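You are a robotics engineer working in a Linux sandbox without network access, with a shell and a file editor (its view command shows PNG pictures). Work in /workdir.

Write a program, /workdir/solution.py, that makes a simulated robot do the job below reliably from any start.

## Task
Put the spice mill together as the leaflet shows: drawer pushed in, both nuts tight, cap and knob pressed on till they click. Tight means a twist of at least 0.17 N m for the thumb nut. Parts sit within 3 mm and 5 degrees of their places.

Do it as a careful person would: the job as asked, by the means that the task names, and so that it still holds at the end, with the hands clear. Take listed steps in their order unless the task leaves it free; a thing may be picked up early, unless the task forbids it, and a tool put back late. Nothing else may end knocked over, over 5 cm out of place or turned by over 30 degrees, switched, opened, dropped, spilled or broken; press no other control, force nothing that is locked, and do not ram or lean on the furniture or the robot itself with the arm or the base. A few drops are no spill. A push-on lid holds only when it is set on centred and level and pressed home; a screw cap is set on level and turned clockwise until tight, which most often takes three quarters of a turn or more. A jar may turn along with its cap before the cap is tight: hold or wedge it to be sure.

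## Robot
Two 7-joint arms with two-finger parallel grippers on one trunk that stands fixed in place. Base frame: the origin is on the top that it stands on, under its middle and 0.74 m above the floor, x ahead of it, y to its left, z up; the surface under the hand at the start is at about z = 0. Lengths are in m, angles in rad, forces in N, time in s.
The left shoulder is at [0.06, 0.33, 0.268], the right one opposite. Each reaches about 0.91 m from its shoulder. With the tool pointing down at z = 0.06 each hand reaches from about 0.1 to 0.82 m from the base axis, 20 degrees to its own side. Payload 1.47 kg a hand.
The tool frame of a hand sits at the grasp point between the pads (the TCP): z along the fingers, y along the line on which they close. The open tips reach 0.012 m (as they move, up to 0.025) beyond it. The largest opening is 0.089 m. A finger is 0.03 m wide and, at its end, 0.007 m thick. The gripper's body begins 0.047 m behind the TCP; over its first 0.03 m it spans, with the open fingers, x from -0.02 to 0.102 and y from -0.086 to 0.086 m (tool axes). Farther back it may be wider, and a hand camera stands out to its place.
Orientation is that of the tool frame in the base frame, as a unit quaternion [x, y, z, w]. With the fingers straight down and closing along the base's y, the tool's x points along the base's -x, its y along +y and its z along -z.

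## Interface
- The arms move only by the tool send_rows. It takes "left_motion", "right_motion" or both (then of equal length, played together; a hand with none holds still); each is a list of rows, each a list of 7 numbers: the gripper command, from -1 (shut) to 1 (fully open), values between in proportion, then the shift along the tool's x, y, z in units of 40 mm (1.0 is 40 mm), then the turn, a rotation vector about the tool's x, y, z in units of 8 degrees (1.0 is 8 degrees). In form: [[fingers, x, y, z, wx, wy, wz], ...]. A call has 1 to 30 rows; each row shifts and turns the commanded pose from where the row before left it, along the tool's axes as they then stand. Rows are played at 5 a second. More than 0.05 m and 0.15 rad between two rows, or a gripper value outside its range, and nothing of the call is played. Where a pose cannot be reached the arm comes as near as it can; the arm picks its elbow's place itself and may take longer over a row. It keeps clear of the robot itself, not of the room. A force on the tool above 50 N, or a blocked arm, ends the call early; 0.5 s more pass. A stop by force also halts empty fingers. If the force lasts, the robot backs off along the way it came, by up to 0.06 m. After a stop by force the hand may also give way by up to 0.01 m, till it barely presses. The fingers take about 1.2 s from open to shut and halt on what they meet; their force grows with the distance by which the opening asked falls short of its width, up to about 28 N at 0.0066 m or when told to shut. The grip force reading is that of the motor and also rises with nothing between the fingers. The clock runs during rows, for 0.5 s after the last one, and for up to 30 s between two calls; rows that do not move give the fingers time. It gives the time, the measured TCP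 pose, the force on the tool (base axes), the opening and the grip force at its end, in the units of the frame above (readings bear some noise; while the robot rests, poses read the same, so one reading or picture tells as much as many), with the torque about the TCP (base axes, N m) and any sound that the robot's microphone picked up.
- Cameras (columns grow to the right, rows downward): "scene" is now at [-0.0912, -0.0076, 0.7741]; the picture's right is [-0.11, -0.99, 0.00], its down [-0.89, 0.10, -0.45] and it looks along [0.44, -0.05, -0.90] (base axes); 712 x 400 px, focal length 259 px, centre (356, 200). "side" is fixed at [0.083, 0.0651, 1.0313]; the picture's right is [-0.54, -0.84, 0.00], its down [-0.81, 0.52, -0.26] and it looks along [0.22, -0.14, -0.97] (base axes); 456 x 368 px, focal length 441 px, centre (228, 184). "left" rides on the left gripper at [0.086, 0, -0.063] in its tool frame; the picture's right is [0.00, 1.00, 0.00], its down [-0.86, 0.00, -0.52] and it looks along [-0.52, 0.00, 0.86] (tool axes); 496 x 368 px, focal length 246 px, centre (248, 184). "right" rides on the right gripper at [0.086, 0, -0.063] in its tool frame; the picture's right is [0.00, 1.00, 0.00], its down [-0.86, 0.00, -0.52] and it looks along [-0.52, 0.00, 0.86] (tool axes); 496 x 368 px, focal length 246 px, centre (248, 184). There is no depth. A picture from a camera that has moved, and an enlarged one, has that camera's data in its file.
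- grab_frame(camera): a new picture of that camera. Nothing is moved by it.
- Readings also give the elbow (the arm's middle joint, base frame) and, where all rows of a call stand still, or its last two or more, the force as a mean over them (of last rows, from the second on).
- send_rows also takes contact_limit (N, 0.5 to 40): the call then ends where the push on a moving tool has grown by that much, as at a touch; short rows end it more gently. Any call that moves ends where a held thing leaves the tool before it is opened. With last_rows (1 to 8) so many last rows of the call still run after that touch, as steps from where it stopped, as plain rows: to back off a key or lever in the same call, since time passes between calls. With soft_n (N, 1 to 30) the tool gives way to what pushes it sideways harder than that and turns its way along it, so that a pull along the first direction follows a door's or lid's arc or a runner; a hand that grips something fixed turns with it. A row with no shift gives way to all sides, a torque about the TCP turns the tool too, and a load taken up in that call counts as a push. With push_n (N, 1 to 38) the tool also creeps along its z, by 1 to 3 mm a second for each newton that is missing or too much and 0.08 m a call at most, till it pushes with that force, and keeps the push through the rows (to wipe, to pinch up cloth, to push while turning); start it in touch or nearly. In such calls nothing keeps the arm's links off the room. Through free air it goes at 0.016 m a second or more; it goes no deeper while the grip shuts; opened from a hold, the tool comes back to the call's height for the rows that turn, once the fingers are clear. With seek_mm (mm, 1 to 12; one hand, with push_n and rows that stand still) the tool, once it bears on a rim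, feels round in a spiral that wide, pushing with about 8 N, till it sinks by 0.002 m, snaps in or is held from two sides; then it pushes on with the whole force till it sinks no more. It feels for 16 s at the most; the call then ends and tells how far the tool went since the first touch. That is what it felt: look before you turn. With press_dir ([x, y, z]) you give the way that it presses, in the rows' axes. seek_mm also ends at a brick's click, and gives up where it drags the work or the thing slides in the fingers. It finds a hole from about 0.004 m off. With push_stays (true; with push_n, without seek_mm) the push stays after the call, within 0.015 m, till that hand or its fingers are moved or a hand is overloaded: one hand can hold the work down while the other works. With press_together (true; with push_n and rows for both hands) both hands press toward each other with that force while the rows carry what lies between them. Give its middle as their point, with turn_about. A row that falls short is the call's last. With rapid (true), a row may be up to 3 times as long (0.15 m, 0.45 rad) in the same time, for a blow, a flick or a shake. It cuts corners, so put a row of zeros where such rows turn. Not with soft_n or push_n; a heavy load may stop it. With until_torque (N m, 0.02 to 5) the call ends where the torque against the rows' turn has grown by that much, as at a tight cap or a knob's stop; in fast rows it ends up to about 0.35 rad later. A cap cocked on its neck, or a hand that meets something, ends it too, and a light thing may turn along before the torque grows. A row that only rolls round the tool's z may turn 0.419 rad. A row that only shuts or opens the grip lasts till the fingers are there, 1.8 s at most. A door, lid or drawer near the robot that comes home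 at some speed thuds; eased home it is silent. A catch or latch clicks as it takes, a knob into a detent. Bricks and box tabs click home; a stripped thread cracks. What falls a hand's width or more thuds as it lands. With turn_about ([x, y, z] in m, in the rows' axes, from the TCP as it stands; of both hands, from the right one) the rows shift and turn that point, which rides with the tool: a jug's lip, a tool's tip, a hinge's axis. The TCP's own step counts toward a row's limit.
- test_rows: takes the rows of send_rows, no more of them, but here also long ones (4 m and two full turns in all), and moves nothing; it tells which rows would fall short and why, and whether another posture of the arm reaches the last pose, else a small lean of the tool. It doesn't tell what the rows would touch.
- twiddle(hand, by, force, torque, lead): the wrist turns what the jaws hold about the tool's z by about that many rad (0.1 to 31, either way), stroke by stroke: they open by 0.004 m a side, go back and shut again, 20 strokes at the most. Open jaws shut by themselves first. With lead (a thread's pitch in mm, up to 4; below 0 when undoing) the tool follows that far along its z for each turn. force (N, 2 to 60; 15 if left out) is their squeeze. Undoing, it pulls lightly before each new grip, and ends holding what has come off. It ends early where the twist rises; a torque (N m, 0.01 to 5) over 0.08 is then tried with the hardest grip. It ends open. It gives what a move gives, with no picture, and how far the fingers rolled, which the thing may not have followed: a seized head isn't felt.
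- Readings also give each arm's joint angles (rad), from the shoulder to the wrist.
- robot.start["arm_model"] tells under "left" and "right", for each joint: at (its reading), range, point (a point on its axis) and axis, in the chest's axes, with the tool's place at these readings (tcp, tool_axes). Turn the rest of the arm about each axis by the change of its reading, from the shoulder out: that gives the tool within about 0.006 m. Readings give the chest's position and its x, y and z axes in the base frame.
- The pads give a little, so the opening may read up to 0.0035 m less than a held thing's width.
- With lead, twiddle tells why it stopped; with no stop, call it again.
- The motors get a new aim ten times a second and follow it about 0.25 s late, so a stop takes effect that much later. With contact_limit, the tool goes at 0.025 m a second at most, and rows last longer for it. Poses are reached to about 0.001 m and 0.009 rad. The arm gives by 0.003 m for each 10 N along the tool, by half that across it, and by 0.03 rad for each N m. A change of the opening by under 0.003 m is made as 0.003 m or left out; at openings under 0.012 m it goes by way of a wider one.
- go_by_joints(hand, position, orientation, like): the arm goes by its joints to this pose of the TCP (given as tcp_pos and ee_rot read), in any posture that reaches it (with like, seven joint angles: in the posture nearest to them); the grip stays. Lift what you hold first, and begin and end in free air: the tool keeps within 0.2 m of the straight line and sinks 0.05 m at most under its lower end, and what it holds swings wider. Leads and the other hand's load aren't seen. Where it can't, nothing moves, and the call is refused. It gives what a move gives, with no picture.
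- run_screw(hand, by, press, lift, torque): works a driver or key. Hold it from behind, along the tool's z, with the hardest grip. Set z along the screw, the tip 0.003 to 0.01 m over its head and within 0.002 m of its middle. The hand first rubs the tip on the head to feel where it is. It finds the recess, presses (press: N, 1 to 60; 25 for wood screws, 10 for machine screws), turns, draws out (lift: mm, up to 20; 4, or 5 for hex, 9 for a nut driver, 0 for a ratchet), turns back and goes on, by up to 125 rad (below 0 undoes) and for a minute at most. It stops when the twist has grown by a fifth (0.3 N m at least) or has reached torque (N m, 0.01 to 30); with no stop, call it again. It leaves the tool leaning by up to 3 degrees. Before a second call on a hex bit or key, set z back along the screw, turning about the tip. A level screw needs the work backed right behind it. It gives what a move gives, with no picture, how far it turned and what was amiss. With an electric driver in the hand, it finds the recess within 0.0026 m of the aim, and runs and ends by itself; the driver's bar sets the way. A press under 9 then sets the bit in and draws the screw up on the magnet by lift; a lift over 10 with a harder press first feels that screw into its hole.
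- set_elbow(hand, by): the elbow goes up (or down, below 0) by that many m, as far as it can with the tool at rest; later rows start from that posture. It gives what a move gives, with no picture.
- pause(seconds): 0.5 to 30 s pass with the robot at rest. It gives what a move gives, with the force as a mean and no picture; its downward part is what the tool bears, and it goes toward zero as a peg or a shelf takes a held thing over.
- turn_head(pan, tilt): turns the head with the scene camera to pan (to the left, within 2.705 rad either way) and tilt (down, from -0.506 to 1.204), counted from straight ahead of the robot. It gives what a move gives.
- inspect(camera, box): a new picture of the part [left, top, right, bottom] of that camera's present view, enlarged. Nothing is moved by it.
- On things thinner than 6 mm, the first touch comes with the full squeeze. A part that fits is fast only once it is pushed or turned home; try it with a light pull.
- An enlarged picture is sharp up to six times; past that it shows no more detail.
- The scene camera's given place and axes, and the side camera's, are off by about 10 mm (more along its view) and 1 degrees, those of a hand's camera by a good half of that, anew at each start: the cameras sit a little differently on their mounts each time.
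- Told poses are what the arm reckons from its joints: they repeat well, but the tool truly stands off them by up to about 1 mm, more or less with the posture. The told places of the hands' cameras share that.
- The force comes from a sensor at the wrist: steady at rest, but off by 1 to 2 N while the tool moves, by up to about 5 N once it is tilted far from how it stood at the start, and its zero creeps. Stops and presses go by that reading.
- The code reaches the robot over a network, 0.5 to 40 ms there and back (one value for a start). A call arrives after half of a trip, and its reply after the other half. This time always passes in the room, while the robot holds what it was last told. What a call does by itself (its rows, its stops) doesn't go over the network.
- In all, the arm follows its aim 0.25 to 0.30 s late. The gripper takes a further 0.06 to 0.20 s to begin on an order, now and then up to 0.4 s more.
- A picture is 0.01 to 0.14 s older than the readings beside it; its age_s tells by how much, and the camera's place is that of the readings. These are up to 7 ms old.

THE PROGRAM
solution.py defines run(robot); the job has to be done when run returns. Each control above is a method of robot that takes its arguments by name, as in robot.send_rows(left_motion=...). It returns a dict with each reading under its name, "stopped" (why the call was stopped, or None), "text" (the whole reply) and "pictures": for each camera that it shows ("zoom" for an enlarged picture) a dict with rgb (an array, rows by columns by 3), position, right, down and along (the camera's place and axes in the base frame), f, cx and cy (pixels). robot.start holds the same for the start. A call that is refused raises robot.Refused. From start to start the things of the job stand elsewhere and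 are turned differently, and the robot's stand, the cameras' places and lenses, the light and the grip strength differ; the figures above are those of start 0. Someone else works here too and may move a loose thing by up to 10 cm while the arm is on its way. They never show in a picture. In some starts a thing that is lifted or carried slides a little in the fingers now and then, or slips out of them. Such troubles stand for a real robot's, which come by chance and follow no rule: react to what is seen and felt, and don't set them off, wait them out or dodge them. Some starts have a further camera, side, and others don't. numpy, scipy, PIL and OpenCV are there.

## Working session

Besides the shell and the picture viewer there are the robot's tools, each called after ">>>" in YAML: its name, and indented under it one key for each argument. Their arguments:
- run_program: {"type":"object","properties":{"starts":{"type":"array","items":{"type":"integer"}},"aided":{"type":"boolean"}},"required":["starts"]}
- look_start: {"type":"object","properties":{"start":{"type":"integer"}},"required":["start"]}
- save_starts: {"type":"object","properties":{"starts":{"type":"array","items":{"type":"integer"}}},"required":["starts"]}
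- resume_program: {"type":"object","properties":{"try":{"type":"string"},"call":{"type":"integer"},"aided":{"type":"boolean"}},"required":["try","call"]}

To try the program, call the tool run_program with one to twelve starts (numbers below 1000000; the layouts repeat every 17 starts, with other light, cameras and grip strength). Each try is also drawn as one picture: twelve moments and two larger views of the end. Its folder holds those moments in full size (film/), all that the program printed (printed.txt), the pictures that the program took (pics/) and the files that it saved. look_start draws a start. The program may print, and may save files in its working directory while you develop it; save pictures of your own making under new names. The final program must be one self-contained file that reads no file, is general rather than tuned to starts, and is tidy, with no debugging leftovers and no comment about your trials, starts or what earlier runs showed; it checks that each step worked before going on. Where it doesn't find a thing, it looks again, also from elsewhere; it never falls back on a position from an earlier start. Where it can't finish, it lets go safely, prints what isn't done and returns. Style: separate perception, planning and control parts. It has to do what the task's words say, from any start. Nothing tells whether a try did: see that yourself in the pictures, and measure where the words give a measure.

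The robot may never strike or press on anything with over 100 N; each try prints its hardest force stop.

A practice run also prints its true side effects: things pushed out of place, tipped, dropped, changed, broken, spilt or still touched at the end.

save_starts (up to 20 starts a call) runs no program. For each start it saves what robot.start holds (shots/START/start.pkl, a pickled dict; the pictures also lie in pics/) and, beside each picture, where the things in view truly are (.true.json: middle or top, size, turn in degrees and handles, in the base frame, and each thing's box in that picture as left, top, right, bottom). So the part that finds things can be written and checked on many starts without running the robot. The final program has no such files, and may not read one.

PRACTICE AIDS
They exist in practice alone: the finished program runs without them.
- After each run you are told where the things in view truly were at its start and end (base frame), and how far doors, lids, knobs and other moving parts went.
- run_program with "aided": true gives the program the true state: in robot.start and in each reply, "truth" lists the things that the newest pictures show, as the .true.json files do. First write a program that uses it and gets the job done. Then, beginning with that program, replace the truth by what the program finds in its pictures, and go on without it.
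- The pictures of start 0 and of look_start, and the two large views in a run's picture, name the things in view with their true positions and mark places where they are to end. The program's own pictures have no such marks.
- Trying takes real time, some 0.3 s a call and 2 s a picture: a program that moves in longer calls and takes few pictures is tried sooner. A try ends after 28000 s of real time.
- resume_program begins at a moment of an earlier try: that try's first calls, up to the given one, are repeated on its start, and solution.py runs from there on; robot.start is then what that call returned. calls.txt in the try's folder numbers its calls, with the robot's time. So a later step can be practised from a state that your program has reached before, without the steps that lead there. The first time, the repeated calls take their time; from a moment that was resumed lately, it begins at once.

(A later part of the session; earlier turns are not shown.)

View /tmp/m.png

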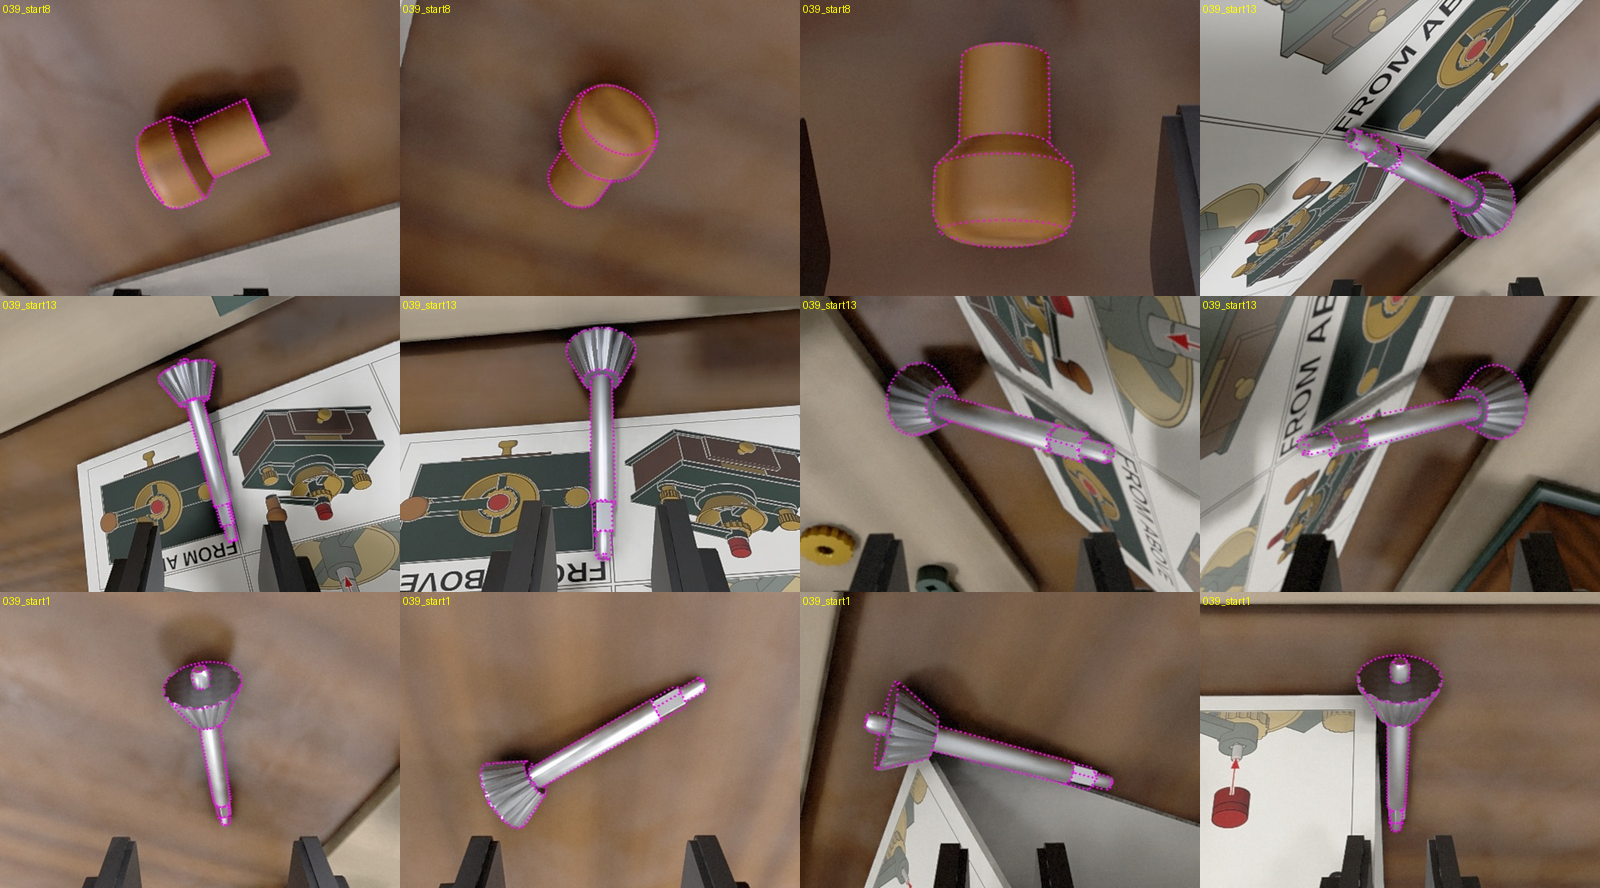

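```bash
cd /workdir && wc -l src/* && cat src/0_head.py src/a_geometry.py src/b_models.py
```

```text
    13 src/0_head.py
   264 src/a_geometry.py
   273 src/b_models.py
   178 src/c_views.py
   276 src/d_finding.py
   165 src/e_survey.py
    87 src/k_kinematics.py
    75 src/l_room.py
    70 src/m_grasps.py
   376 src/n_planner.py
   183 src/o_control.py
   142 src/p_mover.py
   190 src/q_lookout.py
   339 src/r_job.py
  2631 total
"""Put the spice mill together as its leaflet shows."""
import contextlib
import copy
import functools
import itertools
from collections import Counter

import cv2
import numpy as np
from scipy.linalg import block_diag
from scipy.ndimage import gaussian_filter
from scipy.spatial import cKDTree
from scipy.spatial.transform import Rotation
# ======================================================================================
# Geometry: rotations, poses and meshes
# ======================================================================================
MM = 0.001
DEG = np.pi / 180
EX, EY, EZ = np.eye(3)
CUBE = np.array(list(itertools.product((-1, 1), repeat=3)))


def norm(v):
    return float(np.sqrt(np.dot(v, v)))


def unit(v):
    return np.asarray(v, float) / max(norm(v), 1e-12)


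def units(vectors):
    return vectors / np.maximum(np.linalg.norm(vectors, axis=-1, keepdims=True), 1e-12)


def dots(a, b):
    return np.einsum("...i,...i->...", a, b)


def cross(a, b):
    return a[..., [1, 2, 0]] * b[..., [2, 0, 1]] - a[..., [2, 0, 1]] * b[..., [1, 2, 0]]


def wrap(angle, period=2 * np.pi):
    return (angle + period / 2) % period - period / 2


def heading(angle):
    return np.array([np.cos(angle), np.sin(angle), 0.0])


def azimuth(v):
    return float(np.arctan2(v[1], v[0]))


def turn(vector):
    """Rotation matrix of a rotation vector."""
    return cv2.Rodrigues(np.asarray(vector, float))[0]


def turn_vector(matrix):
    return Rotation.from_matrix(matrix).as_rotvec()


def orthonormal(matrix):
    u, _, v = np.linalg.svd(matrix)
    return u @ v


def turn_between(a, b):
    """The least rotation that takes the direction a to the direction b."""
    a, b = unit(a), unit(b)
    axis = np.cross(a, b)
    if norm(axis) < 1e-9:
        return np.eye(3) if a @ b > 0 else turn(np.pi * unit(np.cross(a, [0.3, 0.8, 0.5])))
    return turn(unit(axis) * np.arctan2(norm(axis), a @ b))


class Pose:
    """A frame: its origin p and its axes, the columns of R."""

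    def __init__(self, p=(0, 0, 0), R=None):
        self.p = np.array(p, float)
        self.R = np.eye(3) if R is None else np.array(R, float)

    def __mul__(self, other):
        return Pose(self.p + self.R @ other.p, self.R @ other.R)

    def __call__(self, points):
        return np.asarray(points, float) @ self.R.T + self.p

    def inverse(self):
        return Pose(-self.p @ self.R, self.R.T)

    def local(self, points):
        return (np.asarray(points, float) - self.p) @ self.R

    def shifted(self, by):
        return Pose(self.p + by, self.R)

    def raised(self, by):
        return Pose(self.p + by * EZ, self.R)

    def turned(self, vector, about=None):
        """Turned by a rotation vector in base axes, about its origin or a given point."""
        R = turn(vector)
        about = self.p if about is None else np.asarray(about, float)
        return Pose(about + R @ (self.p - about), R @ self.R)

    def stepped(self, step):
        return Pose(self.p + step[:3], turn(step[3:6]) @ self.R)

    def step_to(self, other):
        return np.r_[other.p - self.p, turn_vector(other.R @ self.R.T)]

    def toward(self, other, share):
        return self.stepped(self.step_to(other) * share)

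    @property
    def yaw(self):
        return azimuth(self.R[:, 0])

    @property
    def tilt(self):
        return float(np.arccos(np.clip(self.R[2, 2], -1, 1)))


def level(p, yaw=0.0):
    return Pose(p, turn(yaw * EZ))


def lathe(profile, material, at=(0, 0, 0), axis=EZ, sides=32):
    """A solid of revolution; the (r, z) profile, in mm, runs counter-clockwise."""
    angles = np.arange(sides) * 2 * np.pi / sides
    points, rings, faces, materials = [], [], [], []
    for r, z in profile:
        count = sides if r > 0 else 1
        rings.append(len(points) + np.arange(sides) % count)
        points += [(r * np.cos(a), r * np.sin(a), z) for a in angles[:count]]
    for k in range(len(profile)):
        low, high = rings[k], rings[(k + 1) % len(profile)]
        for i in range(sides):
            j = (i + 1) % sides
            for face in ((low[i], low[j], high[j]), (low[i], high[j], high[i])):
                if len(set(face)) == 3:
                    faces.append(face)
                    materials.append(material)
    return (np.array(points) @ turn_between(EZ, axis).T + at) * MM, faces, materials


def prism(outline, low, high, material):
    """An upright prism over a convex counter-clockwise outline, in mm."""
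    n = len(outline)
    points = [(x, y, z) for z in (low, high) for x, y in outline]
    faces = [(0, i + 1, i) for i in range(1, n - 1)] + [(n, n + i, n + i + 1) for i in range(1, n - 1)]
    for i in range(n):
        j = (i + 1) % n
        faces += [(i, j, n + j), (i, n + j, n + i)]
    return np.array(points, float) * MM, faces, [material] * len(faces)


def rounded(xs, ys, radius):
    """The outline of a rectangle with round corners."""
    (x0, x1), (y0, y1) = (np.sort(ends) + [radius, -radius] for ends in (xs, ys))
    return [corner + radius * heading((k + step / 3) * np.pi / 2)[:2]
            for k, corner in enumerate([(x1, y1), (x0, y1), (x0, y0), (x1, y0)]) for step in range(4)]


def squared(solid, radius, half_x, half_y):
    """A lathed solid with its circles of the given radius drawn out to rectangles, in mm."""
    points, faces, materials = solid
    ring = np.isclose(np.hypot(points[:, 0], points[:, 1]), radius * MM)
    points[ring, :2] *= np.array([half_x, half_y]) * MM / np.abs(points[ring, :2]).max(1, keepdims=True)
    return points, faces, materials


def block(xs, ys, zs, material):
    (x0, x1), (y0, y1) = sorted(xs), sorted(ys)
    return prism([(x0, y0), (x1, y0), (x1, y1), (x0, y1)], *zs, material)


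def cylinder(radius, low, high, material, at=(0, 0, 0), bore=0.0, axis=EZ, sides=32):
    return lathe([(bore, low), (radius, low), (radius, high), (bore, high)], material, at, axis, sides)


class Mesh:
    """Solids joined to one body, with the edges and the surface points that pictures show of it."""

    def __init__(self, *solids):
        starts = np.cumsum([0] + [len(s[0]) for s in solids])
        self.points = np.vstack([s[0] for s in solids])
        self.faces = np.vstack([np.array(s[1]) + k for s, k in zip(solids, starts)])
        self.materials = np.concatenate([s[2] for s in solids])
        corners = self.points[self.faces]
        normals = cross(corners[:, 1] - corners[:, 0], corners[:, 2] - corners[:, 0])
        self.areas = np.linalg.norm(normals, axis=1) / 2
        self.normals = normals / np.maximum(2 * self.areas, 1e-15)[:, None]
        self.offsets = dots(self.normals, corners[:, 0])
        ends = np.sort(np.stack([self.faces, np.roll(self.faces, -1, 1)], -1).reshape(-1, 2), 1)
        order = np.lexsort(ends.T)
        self.edges, self.beside = ends[order[::2]], order.reshape(-1, 2) // 3
        self.creases = dots(*self.normals[self.beside.T]) < np.cos(33 * DEG)
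        self.middle = (self.points.min(0) + self.points.max(0)) / 2
        self.corners = self.middle + CUBE * (self.points.max(0) - self.middle)
        self.radius = float(np.linalg.norm(self.points - self.middle, axis=1).max())
        self.samples = int(np.clip(40 * len(solids), 220, 1400))

    def cloud(self):
        """Points on the creases and the surface, close enough together to stand for the body."""
        spacing = max(4 * MM, self.radius / 20)
        creases = [np.linspace(a, b, int(norm(b - a) / spacing) + 2) for a, b in self.points[self.edges[self.creases]]]
        points = np.vstack([self.points, *creases, self.surface(int(self.areas.sum() / spacing ** 2) + 1)[0]])
        return points[np.sort(np.unique(np.rint(points / spacing * 3), axis=0, return_index=True)[1])]

    def facing(self, eye):
        return self.normals @ eye > self.offsets

    def cast(self, eye, rays):
        """How far each unit ray from the eye runs till it meets this body, and the material there."""
        lengths, materials = np.full(len(rays), np.inf), np.full(len(rays), -1)
        ahead = self.middle - eye
        near = np.flatnonzero(ahead @ ahead - np.maximum(rays @ ahead, 0) ** 2 < self.radius ** 2
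                              if norm(ahead) > self.radius else np.ones(len(rays)))
        front = np.flatnonzero(self.facing(eye)) if len(near) else []
        if len(front) == 0:
            return lengths, materials
        a, b, c = (self.points[self.faces[front]] - eye).transpose(1, 0, 2)
        walls = [cross(*pair).T.astype(np.float32) for pair in ((a, b), (b, c), (c, a))]
        for start in range(0, len(near), 1000):
            some = near[start:start + 1000]
            chosen = rays[some].astype(np.float32)
            ray, face = np.nonzero((chosen @ walls[0] <= 0) & (chosen @ walls[1] <= 0) & (chosen @ walls[2] <= 0))
            normals = self.normals[front[face]]
            run = dots(normals, a[face]) / np.minimum(dots(normals, rays[some[ray]]), -1e-9)
            order = np.argsort(-run)
            lengths[some[ray[order]]] = run[order]
            materials[some[ray[order]]] = self.materials[front[face[order]]]
        return lengths, materials

    def shows(self, eye, points):
        """Which of the points this body leaves in sight of the eye."""
        lengths = np.linalg.norm(points - eye, axis=1)
        return self.cast(eye, (points - eye) / lengths[:, None])[0] > lengths - 0.4 * MM

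    def outline(self, eye, count):
        """Points spread over the edges seen from the eye, their tangents and the length each stands for."""
        front = self.facing(eye)[self.beside]
        rim = front[:, 0] != front[:, 1]
        chosen = np.flatnonzero(rim | (self.creases & front[:, 0]))
        a, b = self.points[self.edges[chosen].T]
        ray = (a + b) / 2 - eye
        seen = np.linalg.norm(cross(b - a, ray), axis=1) / np.linalg.norm(ray, axis=1)
        total = np.cumsum(seen)
        marks = (np.arange(count) + 0.5) * total[-1] / count
        k = np.searchsorted(total, marks)
        share = 1 - (total[k] - marks) / seen[k]
        points = a[k] + (b - a)[k] * share[:, None]
        shown = self.shows(eye, points)
        self.last = (chosen[k][shown], share[shown])  # DEV
        weights = np.where(rim[chosen[k]], 1.0, 0.5) * total[-1] / count
        return points[shown], (b - a)[k][shown], weights[shown]

    def surface(self, count, areas=None):
        """Points spread evenly over the surface, and the faces that they lie on."""
        total = np.cumsum(self.areas if areas is None else areas)
        face = np.searchsorted(total, (np.arange(count) + 0.5) * total[-1] / count)
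        s, t = (np.arange(count)[:, None] * [0.7548777, 0.5698403] % 1).T
        s, t = np.where(s + t > 1, 1 - s, s), np.where(s + t > 1, 1 - t, t)
        a, b, c = self.points[self.faces[face]].transpose(1, 0, 2)
        return a + (b - a) * s[:, None] + (c - a) * t[:, None], face

    def patches(self, eye, count):
        """Points spread over the surface seen from the eye, their materials and the area each stands for."""
        areas = self.areas * np.maximum(self.normals @ unit(eye - self.middle), 0)
        points, faces = self.surface(count, areas)
        shown = self.shows(eye, points)
        return points[shown], self.materials[faces[shown]], np.full(shown.sum(), areas.sum() / count)
# ======================================================================================
# Shapes of the things on the table, in mm. Each stands on z = 0 as it does in the mill.
# ======================================================================================
GREEN, BRASS, RED, BEECH, STEEL, WALNUT, PINE, BOARD, PAPER, ROBOT, TABLE = range(11)
BOARD_TOP, CASE_TOP = 12 * MM, 78 * MM


def case_mesh():
    stud = [(0, 77.9), (2.9, 77.9), (2.9, 90.2), (2.1, 91), (0, 91)]
    return Mesh(block((-80, 80), (-50, 50), (0, 3), GREEN),
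                block((-89.6, 89.6), (-59.8, 59.8), (3, 8.9), GREEN),
                block((-82.4, -41.4), (-54.8, 54.8), (10, 68.5), WALNUT),
                block((41.4, 82.4), (-54.8, 54.8), (10, 68.5), WALNUT),
                block((-41.4, 41.4), (-54.8, -46), (48.5, 68.5), WALNUT),
                block((-41.4, 41.4), (46, 54.8), (10, 68.5), WALNUT),
                block((-30, 30), (-55.3, -54.8), (53.8, 64), BRASS),
                squared(cylinder(99, 68.5, 77.9, GREEN, bore=21.35), 99, 87.9, 58.9),
                lathe([(3.9, 51), (13.45, 51), (13.45, 58.2), (4.7, 58.2), (3.9, 57.2)], BRASS),
                *(lathe(stud, STEEL, (x, 0, 0), sides=12) for x in (-74, 74)))


def drawer_mesh():
    side = [(34.8, 0), (40, 0), (40, 88), (36, 96), (34.8, 96)]
    knob = [(0, 0), (3.3, 0), (3.3, 11), (7.1, 11.5), (10.1, 14.5), (10.1, 18.7), (7.1, 22), (0, 22.7)]
    return Mesh(block((-46.5, 46.5), (-7.6, 0), (0, 42), WALNUT),
                prism(side, 0, 33.6, PINE), prism([(-x, y) for x, y in side[::-1]], 0, 33.6, PINE),
                block((-34.8, 34.8), (90.8, 96), (0, 33.6), PINE),
                block((-34.8, 34.8), (0, 90.8), (0, 4.4), PINE),
                lathe(knob, BRASS, (0, -7.6, 21), -EY, sides=20))


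def spindle_mesh():
    body = [(0, 0), (2.5, 0), (3.7, 2), (3.7, 7.4), (17, 7.4), (8.9, 25), (5, 25), (5, 87), (0, 87)]
    return Mesh(lathe(body, STEEL, sides=24), block((-3.5, 3.5), (-3.5, 3.5), (87, 99), STEEL),
                lathe([(0, 99), (3, 99), (3, 108), (2.2, 109), (0, 109)], STEEL, sides=12))


def ring_mesh():
    return Mesh(lathe([(17.5, 0), (20.35, 0), (20.35, 15.8), (27.5, 15.8), (27.5, 24.8), (14.6, 24.8),
                       (12.7, 17)], STEEL))


def hopper_mesh():
    halves = [solid for s in (-1, 1) for solid in (
        block((s * 31, s * 68), (-10.9, 10.9), (0, 5.25), GREEN),
        cylinder(12.6, 0, 5.3, GREEN, (s * 74, 0, 0), bore=3.4, sides=20),
        block((-4.2, 4.2), (s * 10, s * 33), (34, 38.5), GREEN))]
    foot = [(29, 0), (33.8, 0), (33.8, 15.4), (23, 17), (15.9, 17), (15.9, 11), (29, 11)]
    return Mesh(lathe(foot, GREEN), lathe([(15.9, 17), (21, 17), (38.2, 39.8), (34.7, 39.8)], BRASS),
                cylinder(11.3, 34, 51.5, GREEN, bore=5.3, sides=24), *halves)


def nut_mesh():
    return Mesh(lathe([(0, 12), (3.6, 12), (3.6, 0), (7.85, 0), (7.85, 10.2), (11.7, 10.2), (11.7, 21),
                       (10.5, 22), (0, 22)], BRASS, sides=24))


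def wheel_mesh():
    return Mesh(cylinder(16.4, 0, 8, BRASS, bore=6))


def crank_mesh():
    return Mesh(squared(cylinder(11, 0, 11.8, GREEN, bore=1), 1, 3.6, 3.6),
                prism([(7, -6.8), (79, -4.9), (79, 4.9), (7, 6.8)], 0, 5.2, GREEN),
                cylinder(8.9, 0, 5.8, GREEN, (82, 0, 0), sides=24),
                lathe([(0, 5.8), (4, 5.8), (4, 24.5), (3.2, 25.5), (0, 25.5)], STEEL, (82, 0, 0), sides=16))


def cap_mesh():
    return Mesh(lathe([(0, 11), (3.3, 11), (3.6, 0), (10, 0), (10, 16), (0, 16)], RED))


def knob_mesh():
    return Mesh(lathe([(0, 18), (4.2, 18), (4.2, 0), (9.9, 0), (9.9, 19.8), (14.85, 25.2), (14.85, 34.3),
                       (13.3, 37.9), (7, 40), (0, 40)], BEECH))


def board_mesh():
    return Mesh(prism(rounded((-329.3, 329.3), (-139.6, 139.6), 11.5), 1.8, 11.9, BOARD))


def rest_mesh():
    """The wooden rest that is fixed to the board."""
    return Mesh(cylinder(20, 0, 9.7, BEECH, bore=4.4))


def leaflet_mesh():
    """The sheet on its stand, from the middle of its lower edge."""
    points, faces, materials = prism([(0, 0), (193, 0), (193, 265)], -210, 210, PAPER)
    return Mesh((points[:, [2, 0, 1]], faces, materials))


# The robot's own parts.
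WIDEST = 0.0887


def tip_reach(opening):
    """How far the finger tips stand beyond the TCP: they swing on links."""
    link, pivot = 55 * MM, 9 * MM
    return np.sqrt(link ** 2 - (opening / 2 - pivot) ** 2) - 30 * MM


def finger_boxes(opening):
    """Pads, plates and backs of the fingers in the tool's frame, as ranges of x, y and z."""
    y, tip = opening / 2 / MM, tip_reach(opening) / MM
    return [box for s in (-1, 1) for box in (
        ((-14.7, 14.7), (s * y, s * (y + 2)), (tip - 38.4, tip - 1.2)),
        ((-15.6, 15.6), (s * (y + 2), s * (y + 7)), (tip - 40.4, tip - 0.1)),
        ((-7.5, 7.5), (s * (y + 7), s * (y + 13.9)), (tip - 40.4, tip - 10)))]


def finger_mesh(opening):
    plates = [prism(rounded(xs, zs, 2.9), -max(ys), -min(ys), ROBOT) for xs, ys, zs in finger_boxes(opening)]
    mesh = Mesh(*((points @ turn(np.pi / 2 * EX).T, *rest) for points, *rest in plates))
    mesh.creases[:] = False
    return mesh


def mast_mesh():
    return Mesh(cylinder(49, 0, 46, ROBOT, sides=12), block((-90, 58), (-32, 32), (46, 108), ROBOT),
                cylinder(19, 0, 420, ROBOT, (-3, 0, 105), axis=(-0.16, 0, 1), sides=8))


def pedestal_mesh():
    return Mesh(cylinder(64, 0, 10, ROBOT, sides=16), cylinder(47, 10, 200, ROBOT, sides=12))


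class Kind:
    """A kind of thing. Its lump is the ball (middle and radius in mm) that shows best from afar.

    A kind with a floor stands level at that height; the others may lie in any way.
    """

    def __init__(self, name, mesh, lump, radius, is_round=False, floor=None):
        self.name, self.mesh, self.is_round, self.floor, self.tips = name, mesh, is_round, floor, floor is None
        self.lump, self.radius = np.array(lump) * MM, radius * MM


CUTTING_BOARD = Kind("board", board_mesh(), (0, 0, 12), 140, floor=0)
REST = Kind("rest", rest_mesh(), (0, 0, 8), 20, is_round=True, floor=BOARD_TOP)
LEAFLET = Kind("leaflet", leaflet_mesh(), (0, 96, 132), 140, floor=0)
CASE = Kind("case", case_mesh(), (0, 0, 70), 60, floor=BOARD_TOP)
DRAWER = Kind("drawer", drawer_mesh(), (0, 44, 20), 42)
SPINDLE = Kind("spindle", spindle_mesh(), (0, 0, 15), 14, is_round=True)
RING = Kind("burr ring", ring_mesh(), (0, 0, 16), 24, is_round=True)
HOPPER = Kind("hopper", hopper_mesh(), (0, 0, 28), 34)
NUT = Kind("thumb nut", nut_mesh(), (0, 0, 14), 11, is_round=True)
WHEEL = Kind("setting wheel", wheel_mesh(), (0, 0, 4), 15, is_round=True)
CRANK = Kind("crank", crank_mesh(), (0, 0, 6), 11)
CAP = Kind("cap", cap_mesh(), (0, 0, 8), 10, is_round=True)
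KNOB = Kind("knob", knob_mesh(), (0, 0, 28), 14, is_round=True)


class Thing:
    """A mesh at a pose."""

    def __init__(self, mesh, pose, kind=None):
        self.mesh, self.pose, self.kind = mesh, pose, kind

    @classmethod
    def of(cls, kind, pose):
        return cls(kind.mesh, pose, kind)

    @property
    def middle(self):
        return self.pose(self.mesh.middle)

    @property
    def corners(self):
        return self.pose(self.mesh.corners)

    @property
    def cloud(self):
        return self.pose(self.mesh.cloud)


def met_behind(eye, points, things):
    """For the rays from the eye to the points: how far behind them a thing is met, and its material."""
    rays = units(points - eye)
    lengths, materials = np.full(len(rays), np.inf), np.full(len(rays), -1)
    for thing in things:
        met, material = thing.mesh.cast(thing.pose.local(eye), rays @ thing.pose.R)
        materials[met < lengths] = material[met < lengths]
        lengths = np.minimum(lengths, met)
    return lengths - np.linalg.norm(points - eye, axis=1), materials


def ground(points, things):
    """The height of what bears loose things under each point."""
    height = np.zeros(np.shape(points)[:-1])
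    for thing in things:
        if thing.kind in (CUTTING_BOARD, REST, CASE):
            x, y = np.moveaxis((points[..., :2] - thing.pose.p[:2]) @ thing.pose.R[:2, :2], -1, 0)
            half_x, half_y, top = thing.mesh.corners.max(0)
            over = np.hypot(x, y) < half_x if thing.kind.is_round else (abs(x) < half_x) & (abs(y) < half_y)
            height = np.maximum(height, over * (thing.kind.floor + min(top, CASE_TOP)))
    return height


class Seat:
    """The place of a part in the case's frame, and the way by which it comes in from free air; in mm.

    A part that has to be pushed, turned or pressed home is first set on short of its place.
    """

    def __init__(self, kind, place, way, short=(0, 0, 0), yaws=(0.0,)):
        self.kind, self.place, self.way, self.short = kind, *(np.array(v) * MM for v in (place, way, short))
        self.yaws = np.arange(24) * 15 * DEG if kind.is_round else yaws


# In the leaflet's order.
SEATS = [Seat(DRAWER, (0, -54.7, 9.5), (0, -108, 1.5), (0, -45, 1.5)),
         Seat(SPINDLE, (0, 0, 51), (0, 0, 35)),
         Seat(RING, (0, 0, 62), (0, 0, 106)),
         Seat(HOPPER, (0, 0, 78), (0, 0, 90), yaws=(0.0, np.pi)),
         Seat(NUT, (-74, 0, 83.7), (0, 0, 16), (0, 0, 6.6)),
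         Seat(NUT, (74, 0, 83.7), (0, 0, 16), (0, 0, 6.6)),
         Seat(WHEEL, (0, 0, 129.5), (0, 0, 38)),
         Seat(CRANK, (0, 0, 137.5), (0, 0, 30)),
         Seat(CAP, (0, 0, 149.5), (0, 0, 18), (0, 0, 2.3)),
         Seat(KNOB, (82, 0, 143.3), (0, 0, 28), (0, 0, 3.5))]
CRANK_PIN, SPINDLE_SQUARE = np.array([82, 0, 5.8]) * MM, np.array([0, 0, 93]) * MM
DRAWER_KNOB, DRAWER_KNOB_WIDTH, SILL = np.array([0, -24.3, 21]) * MM, 20 * MM, np.array([0, -59.8, 9]) * MM


class Scene:
    """Where everything is believed to be."""

    def __init__(self):
        self.fixed = [Thing(mast_mesh(), Pose())] + [Thing(pedestal_mesh(), Pose((0.06, y, 0))) for y in (0.33, -0.33)]
        self.mill, self.loose = [], []

    @property
    def case(self):
        return self.mill[0]

    @property
    def things(self):
        return self.fixed + self.mill + self.loose

    def without(self, *things):
        return [thing for thing in self.things if thing not in things]

    def first(self, kind):
        return next(thing for thing in self.things if thing.kind is kind)

    def missing(self):
        """The kinds of the parts that are not accounted for."""
        return list((Counter(seat.kind for seat in SEATS) - Counter(thing.kind for thing in self.things)).elements())

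    def on_spindle(self, pose):
        """The pose, shifted sideways to the head of the spindle."""
        return pose.shifted((self.first(SPINDLE).pose(SPINDLE_SQUARE) - pose.p) * [1, 1, 0])

    def place_of(self, seat):
        """Where a part belongs, as the part that takes it stands now."""
        if seat.kind is KNOB:
            return self.first(CRANK).pose * Pose(CRANK_PIN)
        pose = self.case.pose * Pose(seat.place)
        return self.on_spindle(pose) if seat.kind in (WHEEL, CRANK, CAP) else pose

    def whole_mill(self, but=None):
        """The case with the parts on it, as one thing."""
        solids = [(self.case.pose.local(t.pose(t.mesh.points)), t.mesh.faces, t.mesh.materials)
                  for t in self.mill if t is not but or t is self.case]
        kind = Kind("mill", Mesh(*solids), CASE.lump / MM, CASE.radius / MM, floor=CASE.floor)
        kind.mesh.samples = 300 + sum(thing.mesh.samples for thing in self.mill[:5])
        return Thing.of(kind, self.case.pose)

    def move_mill(self, pose):
        motion = level(pose.p, pose.yaw) * level(self.case.pose.p, self.case.pose.yaw).inverse()
        for thing in self.mill:
            thing.pose = motion * thing.pose
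```

```bash
cd /workdir && cat src/k_kinematics.py src/l_room.py src/m_grasps.py
```

```text
# ======================================================================================
# Planning: kinematics
# ======================================================================================
TWIST_LIMIT = 2.8


def pointing_down(camera_side, pitch=0.0):
    """Tool axes with the camera toward an azimuth; a positive pitch raises the camera."""
    return turn(camera_side * EZ) @ np.diag([1.0, -1.0, -1.0]) @ turn(pitch * EY)


class Chain:
    """The joints of one arm."""

    def __init__(self, model, chest):
        self.at, self.limits = np.array(model["at"]), np.array(model["range"])
        self.points = chest(model["point"])
        self.axes = np.array([unit(chest.R @ axis) for axis in model["axis"]])
        self.tool = chest * Pose(model["tcp"], orthonormal(np.array(model["tool_axes"]).T))
        self.skews = np.cross(np.eye(3)[None], self.axes[:, None])
        self.squares = self.skews @ self.skews

    def forward(self, joints):
        """The tool's pose, and a point on each joint's axis with that axis."""
        by = (joints - self.at)[:, None, None]
        turns = np.eye(3) + np.sin(by) * self.skews + (1 - np.cos(by)) * self.squares
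        shifts = self.points - np.einsum("ijk,ik->ij", turns, self.points)
        R, p = np.eye(3), np.zeros(3)
        points, axes = np.empty((7, 3)), np.empty((7, 3))
        for i in range(7):
            points[i], axes[i] = R @ self.points[i] + p, R @ self.axes[i]
            p, R = p + R @ shifts[i], R @ turns[i]
        return Pose(p, R) * self.tool, points, axes

    def elbow(self, joints):
        return self.forward(joints)[1][3]

    def twist(self, joints):
        """How far the wrist is turned about the tool's z from the middle of its range."""
        return joints[6] * np.sign(self.axes[6] @ self.tool.R[:, 2])

    def limbs(self, joints):
        """The links from the shoulder to the gripper, each as its two ends and its radius."""
        tool, points, axes = self.forward(joints)
        shoulder = points[0] - np.sign(points[0, 1]) * 55 * MM * axes[1]
        forearm = points[4] + axes[4] * (axes[4] @ (points[3] - points[4])) * 0.75
        knees = [points[0] - 70 * MM * EZ, shoulder, points[0] + 0.7 * (points[2] - points[0]), points[3], forearm,
                 points[4], points[6] - 70 * MM * tool.R[:, 2], tool([0, 0, -0.13])]
        return list(zip(knees, knees[1:], np.array([56, 56, 58, 58, 52, 52, 45]) * MM))

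    def follow(self, pose, joints, swivel=None, margin=0.14):
        """Joint angles near the given ones that reach the pose, or None."""
        weights = np.array([1, 1, 1, 0.3, 0.3, 0.3])
        low, high = self.limits[:, 0] + margin, self.limits[:, 1] - margin
        for count in range(40):
            tool, points, axes = self.forward(joints)
            error = np.r_[pose.p - tool.p, cv2.Rodrigues(pose.R @ tool.R.T)[0].ravel()] * weights
            jacobian = np.hstack([cross(axes, tool.p - points), axes]).T * weights[:, None]
            inverse = jacobian.T @ np.linalg.inv(jacobian @ jacobian.T + 1e-5 * np.eye(6))
            step = inverse @ error
            if swivel is not None and count < 25:
                step += (np.eye(7) - inverse @ jacobian)[2] * (swivel - joints[2])
            moved = np.clip(joints + step * min(1, 0.4 / max(np.abs(step).max(), 1e-9)), low, high)
            joints, change = moved, np.abs(moved - joints).max()
            if change < 2e-3:
                break
        return joints if norm(error) < 1.5 * MM else None

    def solve(self, pose):
        """Joint angles with the elbow up and the wrist least twisted that reach the pose, or None."""
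        wrist = pose.p - 0.15 * pose.R[:, 2] - self.points[0]
        if norm(wrist) > 0.77:
            return None
        found = []
        for twist, bend in ((0, 1.2), (1.4, 1.4), (-1.4, 1.4), (0, -0.6))[:1 if pose.R[2, 2] < -0.85 else 4]:
            seed = np.array([azimuth(wrist) * self.axes[0, 2], -0.2, 0, 2.1, twist, bend, 0])
            tool, _, axes = self.forward(seed)
            side = turn_between(pose.R[:, 2], tool.R[:, 2]) @ pose.R[:, 0]
            seed[6] = np.clip(np.arctan2(cross(tool.R[:, 0], side) @ axes[6], tool.R[:, 0] @ side), -2.8, 2.8)
            found.append(self.follow(pose, seed, swivel=0.0))
        found = [q for q in found if q is not None and abs(q[2]) < 1.2]
        return min(found, key=lambda q: abs(q[2]) + abs(q[4]), default=None)

    def body(self, joints):
        """Things that stand for the arm's links."""
        return [Thing(Mesh(cylinder(radius / MM, -0.6 * radius / MM, (norm(end - start) + 0.6 * radius) / MM, ROBOT, sides=8)),
                      Pose(start, turn_between(EZ, end - start + 1e-9 * EZ))) for start, end, radius in self.limbs(joints)]
# ======================================================================================
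# Planning: room for the hand and the arm
# ======================================================================================
class Boxes:
    """A hand as boxes in the tool's frame: six for the fingers, then its body, and last what it holds."""

    def __init__(self, opening, load=None):
        half, tip = opening / 2 / MM, tip_reach(opening) / MM
        body = [((-16, 16), (s * half, s * (half + 24)), (-47, tip - 40)) for s in (-1, 1)]
        body += [((-20, 20), (-50 - 0.82 * half, 50 + 0.82 * half), (-110, -47)), ((-37, 37), (-50, 50), (-170, -70)),
                 ((20, 102), (-28, 28), (-100, -47)), ((-55, -20), (-35, 35), (-125, -85))]
        if load is not None:
            body.append(np.c_[load.cloud.min(0), load.cloud.max(0)] / MM)
        self.ranges = np.sort(np.array(finger_boxes(opening) + body, float)) * MM
        middles, halves = self.ranges.mean(2), np.ptp(self.ranges, axis=2) / 2
        self.corners = middles[:, None] + CUBE * halves[:, None]
        self.middles, self.halves = (a.T[..., None].astype(np.float32) for a in (middles, halves))
        self.needs = np.where(np.arange(len(middles)) < 6, 1 * MM, 3 * MM).astype(np.float32)[:, None]
        low, high = self.corners.min((0, 1))[:, None], self.corners.max((0, 1))[:, None]
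        self.middle, self.half = ((low + high) / 2).astype(np.float32), ((high - low) / 2 + 3 * MM).astype(np.float32)

    def gaps(self, tool, points, enough):
        """Which of the points may be nearer to the boxes than enough, and how far they are beyond what is needed."""
        points = (tool.R.T @ points.T - (tool.p @ tool.R)[:, None]).astype(np.float32)
        near = np.flatnonzero(np.logical_and.reduce(abs(points - self.middle) < self.half + enough))
        gaps = abs(points.take(near, 1)[:, None] - self.middles) - self.halves
        return near, (np.maximum(np.maximum(gaps[0], gaps[1]), gaps[2]) - self.needs).min(0)

    def gap(self, tool, points, enough=8 * MM):
        return float(self.gaps(tool, points, enough)[1].min(initial=enough))

    def body(self, tool):
        """A thing that stands for the gripper's body."""
        return Thing(Mesh(*(block(*box / MM, ROBOT) for box in self.ranges[6:12])), tool)


@functools.lru_cache(256)
def empty_hand(opening):
    return Boxes(opening)


class Room:
    """The things that a hand must keep clear of, as points sorted into cells."""
    CELL = 16 * MM

    def __init__(self, things):
        self.boards = [thing for thing in things if thing.kind is CUTTING_BOARD]
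        self.points = np.vstack([thing.cloud for thing in things if thing.kind is not CUTTING_BOARD])
        self.tree, self.out_of_reach = cKDTree(self.points), set()
        cells = np.floor(self.points / self.CELL).astype(int)
        _, firsts, self.cell_of = np.unique(cells @ [1, 1000, 1000000], return_index=True, return_inverse=True)
        self.cells = (cells[firsts] + 0.5) * self.CELL

    def for_hand(self, tool, boxes, enough=8 * MM):
        """The room that the hand has to spare; below zero it collides. The tips may go close to the ground."""
        corners = tool(boxes.corners)
        heights = (corners[..., 2] - ground(corners, self.boards)).min(1)
        if heights[:6].min() < 0.6 * MM or heights[6:].min() < 4 * MM:
            return -1.0
        near, gaps = boxes.gaps(tool, self.cells, enough + 0.87 * self.CELL)
        close = np.zeros(len(self.cells), bool)
        close[near[gaps < enough + 0.87 * self.CELL]] = True
        return min(heights[6:].min() - 4 * MM, boxes.gap(tool, self.points.compress(close[self.cell_of], 0), enough))

    def for_arm(self, chain, joints):
        """The room that the links from the elbow on have to spare."""
        balls = np.vstack([np.linspace(np.r_[start, radius], np.r_[end, radius], 6)
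                           for start, end, radius in chain.limbs(joints)[3:]])
        gaps = np.minimum(self.tree.query(balls[:, :3], distance_upper_bound=0.1)[0], balls[:, 2] - BOARD_TOP)
        return (gaps - balls[:, 3]).min() - 5 * MM


def swept_gap(sweep, points):
    """The least gap between the points and a sweep, which is a list of tool poses with their boxes."""
    return min((boxes.gap(tool, points) for tool, boxes in sweep), default=np.inf)
# ======================================================================================
# Planning: where parts can be held
# ======================================================================================
class Handle:
    """An upright patch on which the pads may bear, in mm. The fingers close across it at each of its yaws."""

    def __init__(self, width, zs, xs=(0, 0), at=(0, 0, 0), yaws=range(0, 360, 15), cost=0.0):
        self.width, self.at, self.yaws, self.cost = width * MM, np.array(at) * MM, np.array(yaws) * DEG, cost
        self.patch = np.array([(x, 0, z) for x in np.linspace(*xs, 5) for z in np.linspace(*zs, 25)]) * MM

    def holds(self):
        """Tool poses, before the yaw, in which the pads cover enough of the patch; each with its cost."""
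        middle = self.patch.mean(0)
        for R in (pointing_down(0, pitch * DEG) for pitch in range(-180, 180, 15)):
            x, _, z = ((self.patch - middle) @ R).T
            for tips in np.arange(z.max() + 7 * MM, z.min() + 4.9 * MM, -max(MM, np.ptp(z) / 10)):
                for aside in np.array([0, 5, -5, 9, -9]) * MM:
                    held = (abs(x - aside) < 13.5 * MM) & (z < tips - 1.4 * MM) & (z > tips - 37 * MM)
                    extent = np.hypot(np.ptp(x[held]), np.ptp(z[held])) if held.any() else 0
                    if extent > 4 * MM:
                        cost = (max(0, 1 - extent / (14 * MM)) + abs(aside) / (40 * MM)
                                + np.hypot(x[held].mean(), z[held].mean()) / (60 * MM))
                        yield Pose(middle + R @ [aside, 0, tips - tip_reach(self.width)], R), self.cost + cost


HANDLES = {
    DRAWER: [Handle(width, (14, 33), xs=(-12, 12), at=(x, 18, 0), yaws=(90, 270), cost=cost)
             for width, x, cost in ((80, 0, 0), (5.2, 37.4, 1.5), (5.2, -37.4, 1.5))],
    SPINDLE: [Handle(10, (50, 86)), Handle(34, (4, 11), cost=4)],
    RING: [Handle(55, (16.5, 24.5)), Handle(40.7, (0.5, 15), cost=0.5)],
    HOPPER: [Handle(22.6, (40, 51.5)), Handle(67.6, (0.5, 15), cost=1)],
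    NUT: [Handle(23.4, (10.5, 21)), Handle(15.7, (0.5, 10), cost=0.7)],
    WHEEL: [Handle(32.8, (0.5, 7.8))],
    CRANK: [Handle(22, (0.5, 11.5)), Handle(8, (8, 24), at=(82, 0, 0), cost=2)],
    CAP: [Handle(20, (0.5, 15.5))],
    KNOB: [Handle(29.7, (25.5, 34)), Handle(19.8, (1, 19))],
}


class Grasp:
    """The tool's pose in a part's frame. Grasps of one family differ only by a spin that does not show."""

    def __init__(self, pose, width, family=None):
        self.pose, self.width, self.family = pose, width, family

    def load(self, kind):
        """The part in the tool's frame."""
        return Thing.of(kind, self.pose.inverse())


@functools.cache
def grasp_table(kind):
    """All grasps of a kind, as arrays of places, turns, widths, costs and families."""
    rows = []
    for handle in HANDLES[kind]:
        spins = [level(handle.at, yaw) for yaw in handle.yaws]
        for pose, cost in handle.holds():
            first, fits = len(rows), None
            for tool in (spin * pose for spin in spins):
                if fits is None or not kind.is_round:
                    fits = empty_hand(handle.width + 3 * MM).gap(tool, kind.mesh.cloud) >= 0
                if fits:
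                    rows.append((tool.p, tool.R, handle.width, cost, first if kind.is_round else len(rows)))
    return [np.array(column) for column in zip(*rows)]


def safe_tilt(kind):
    """How far a part may lean as it is let go, and still rock onto its foot."""
    foot = kind.mesh.points[kind.mesh.points[:, 2] < 0.1 * MM]
    return min(0.5 * np.arctan2(np.ptp(foot[:, :2], axis=0).min() / 2, kind.mesh.middle[2]), 20 * DEG)
```

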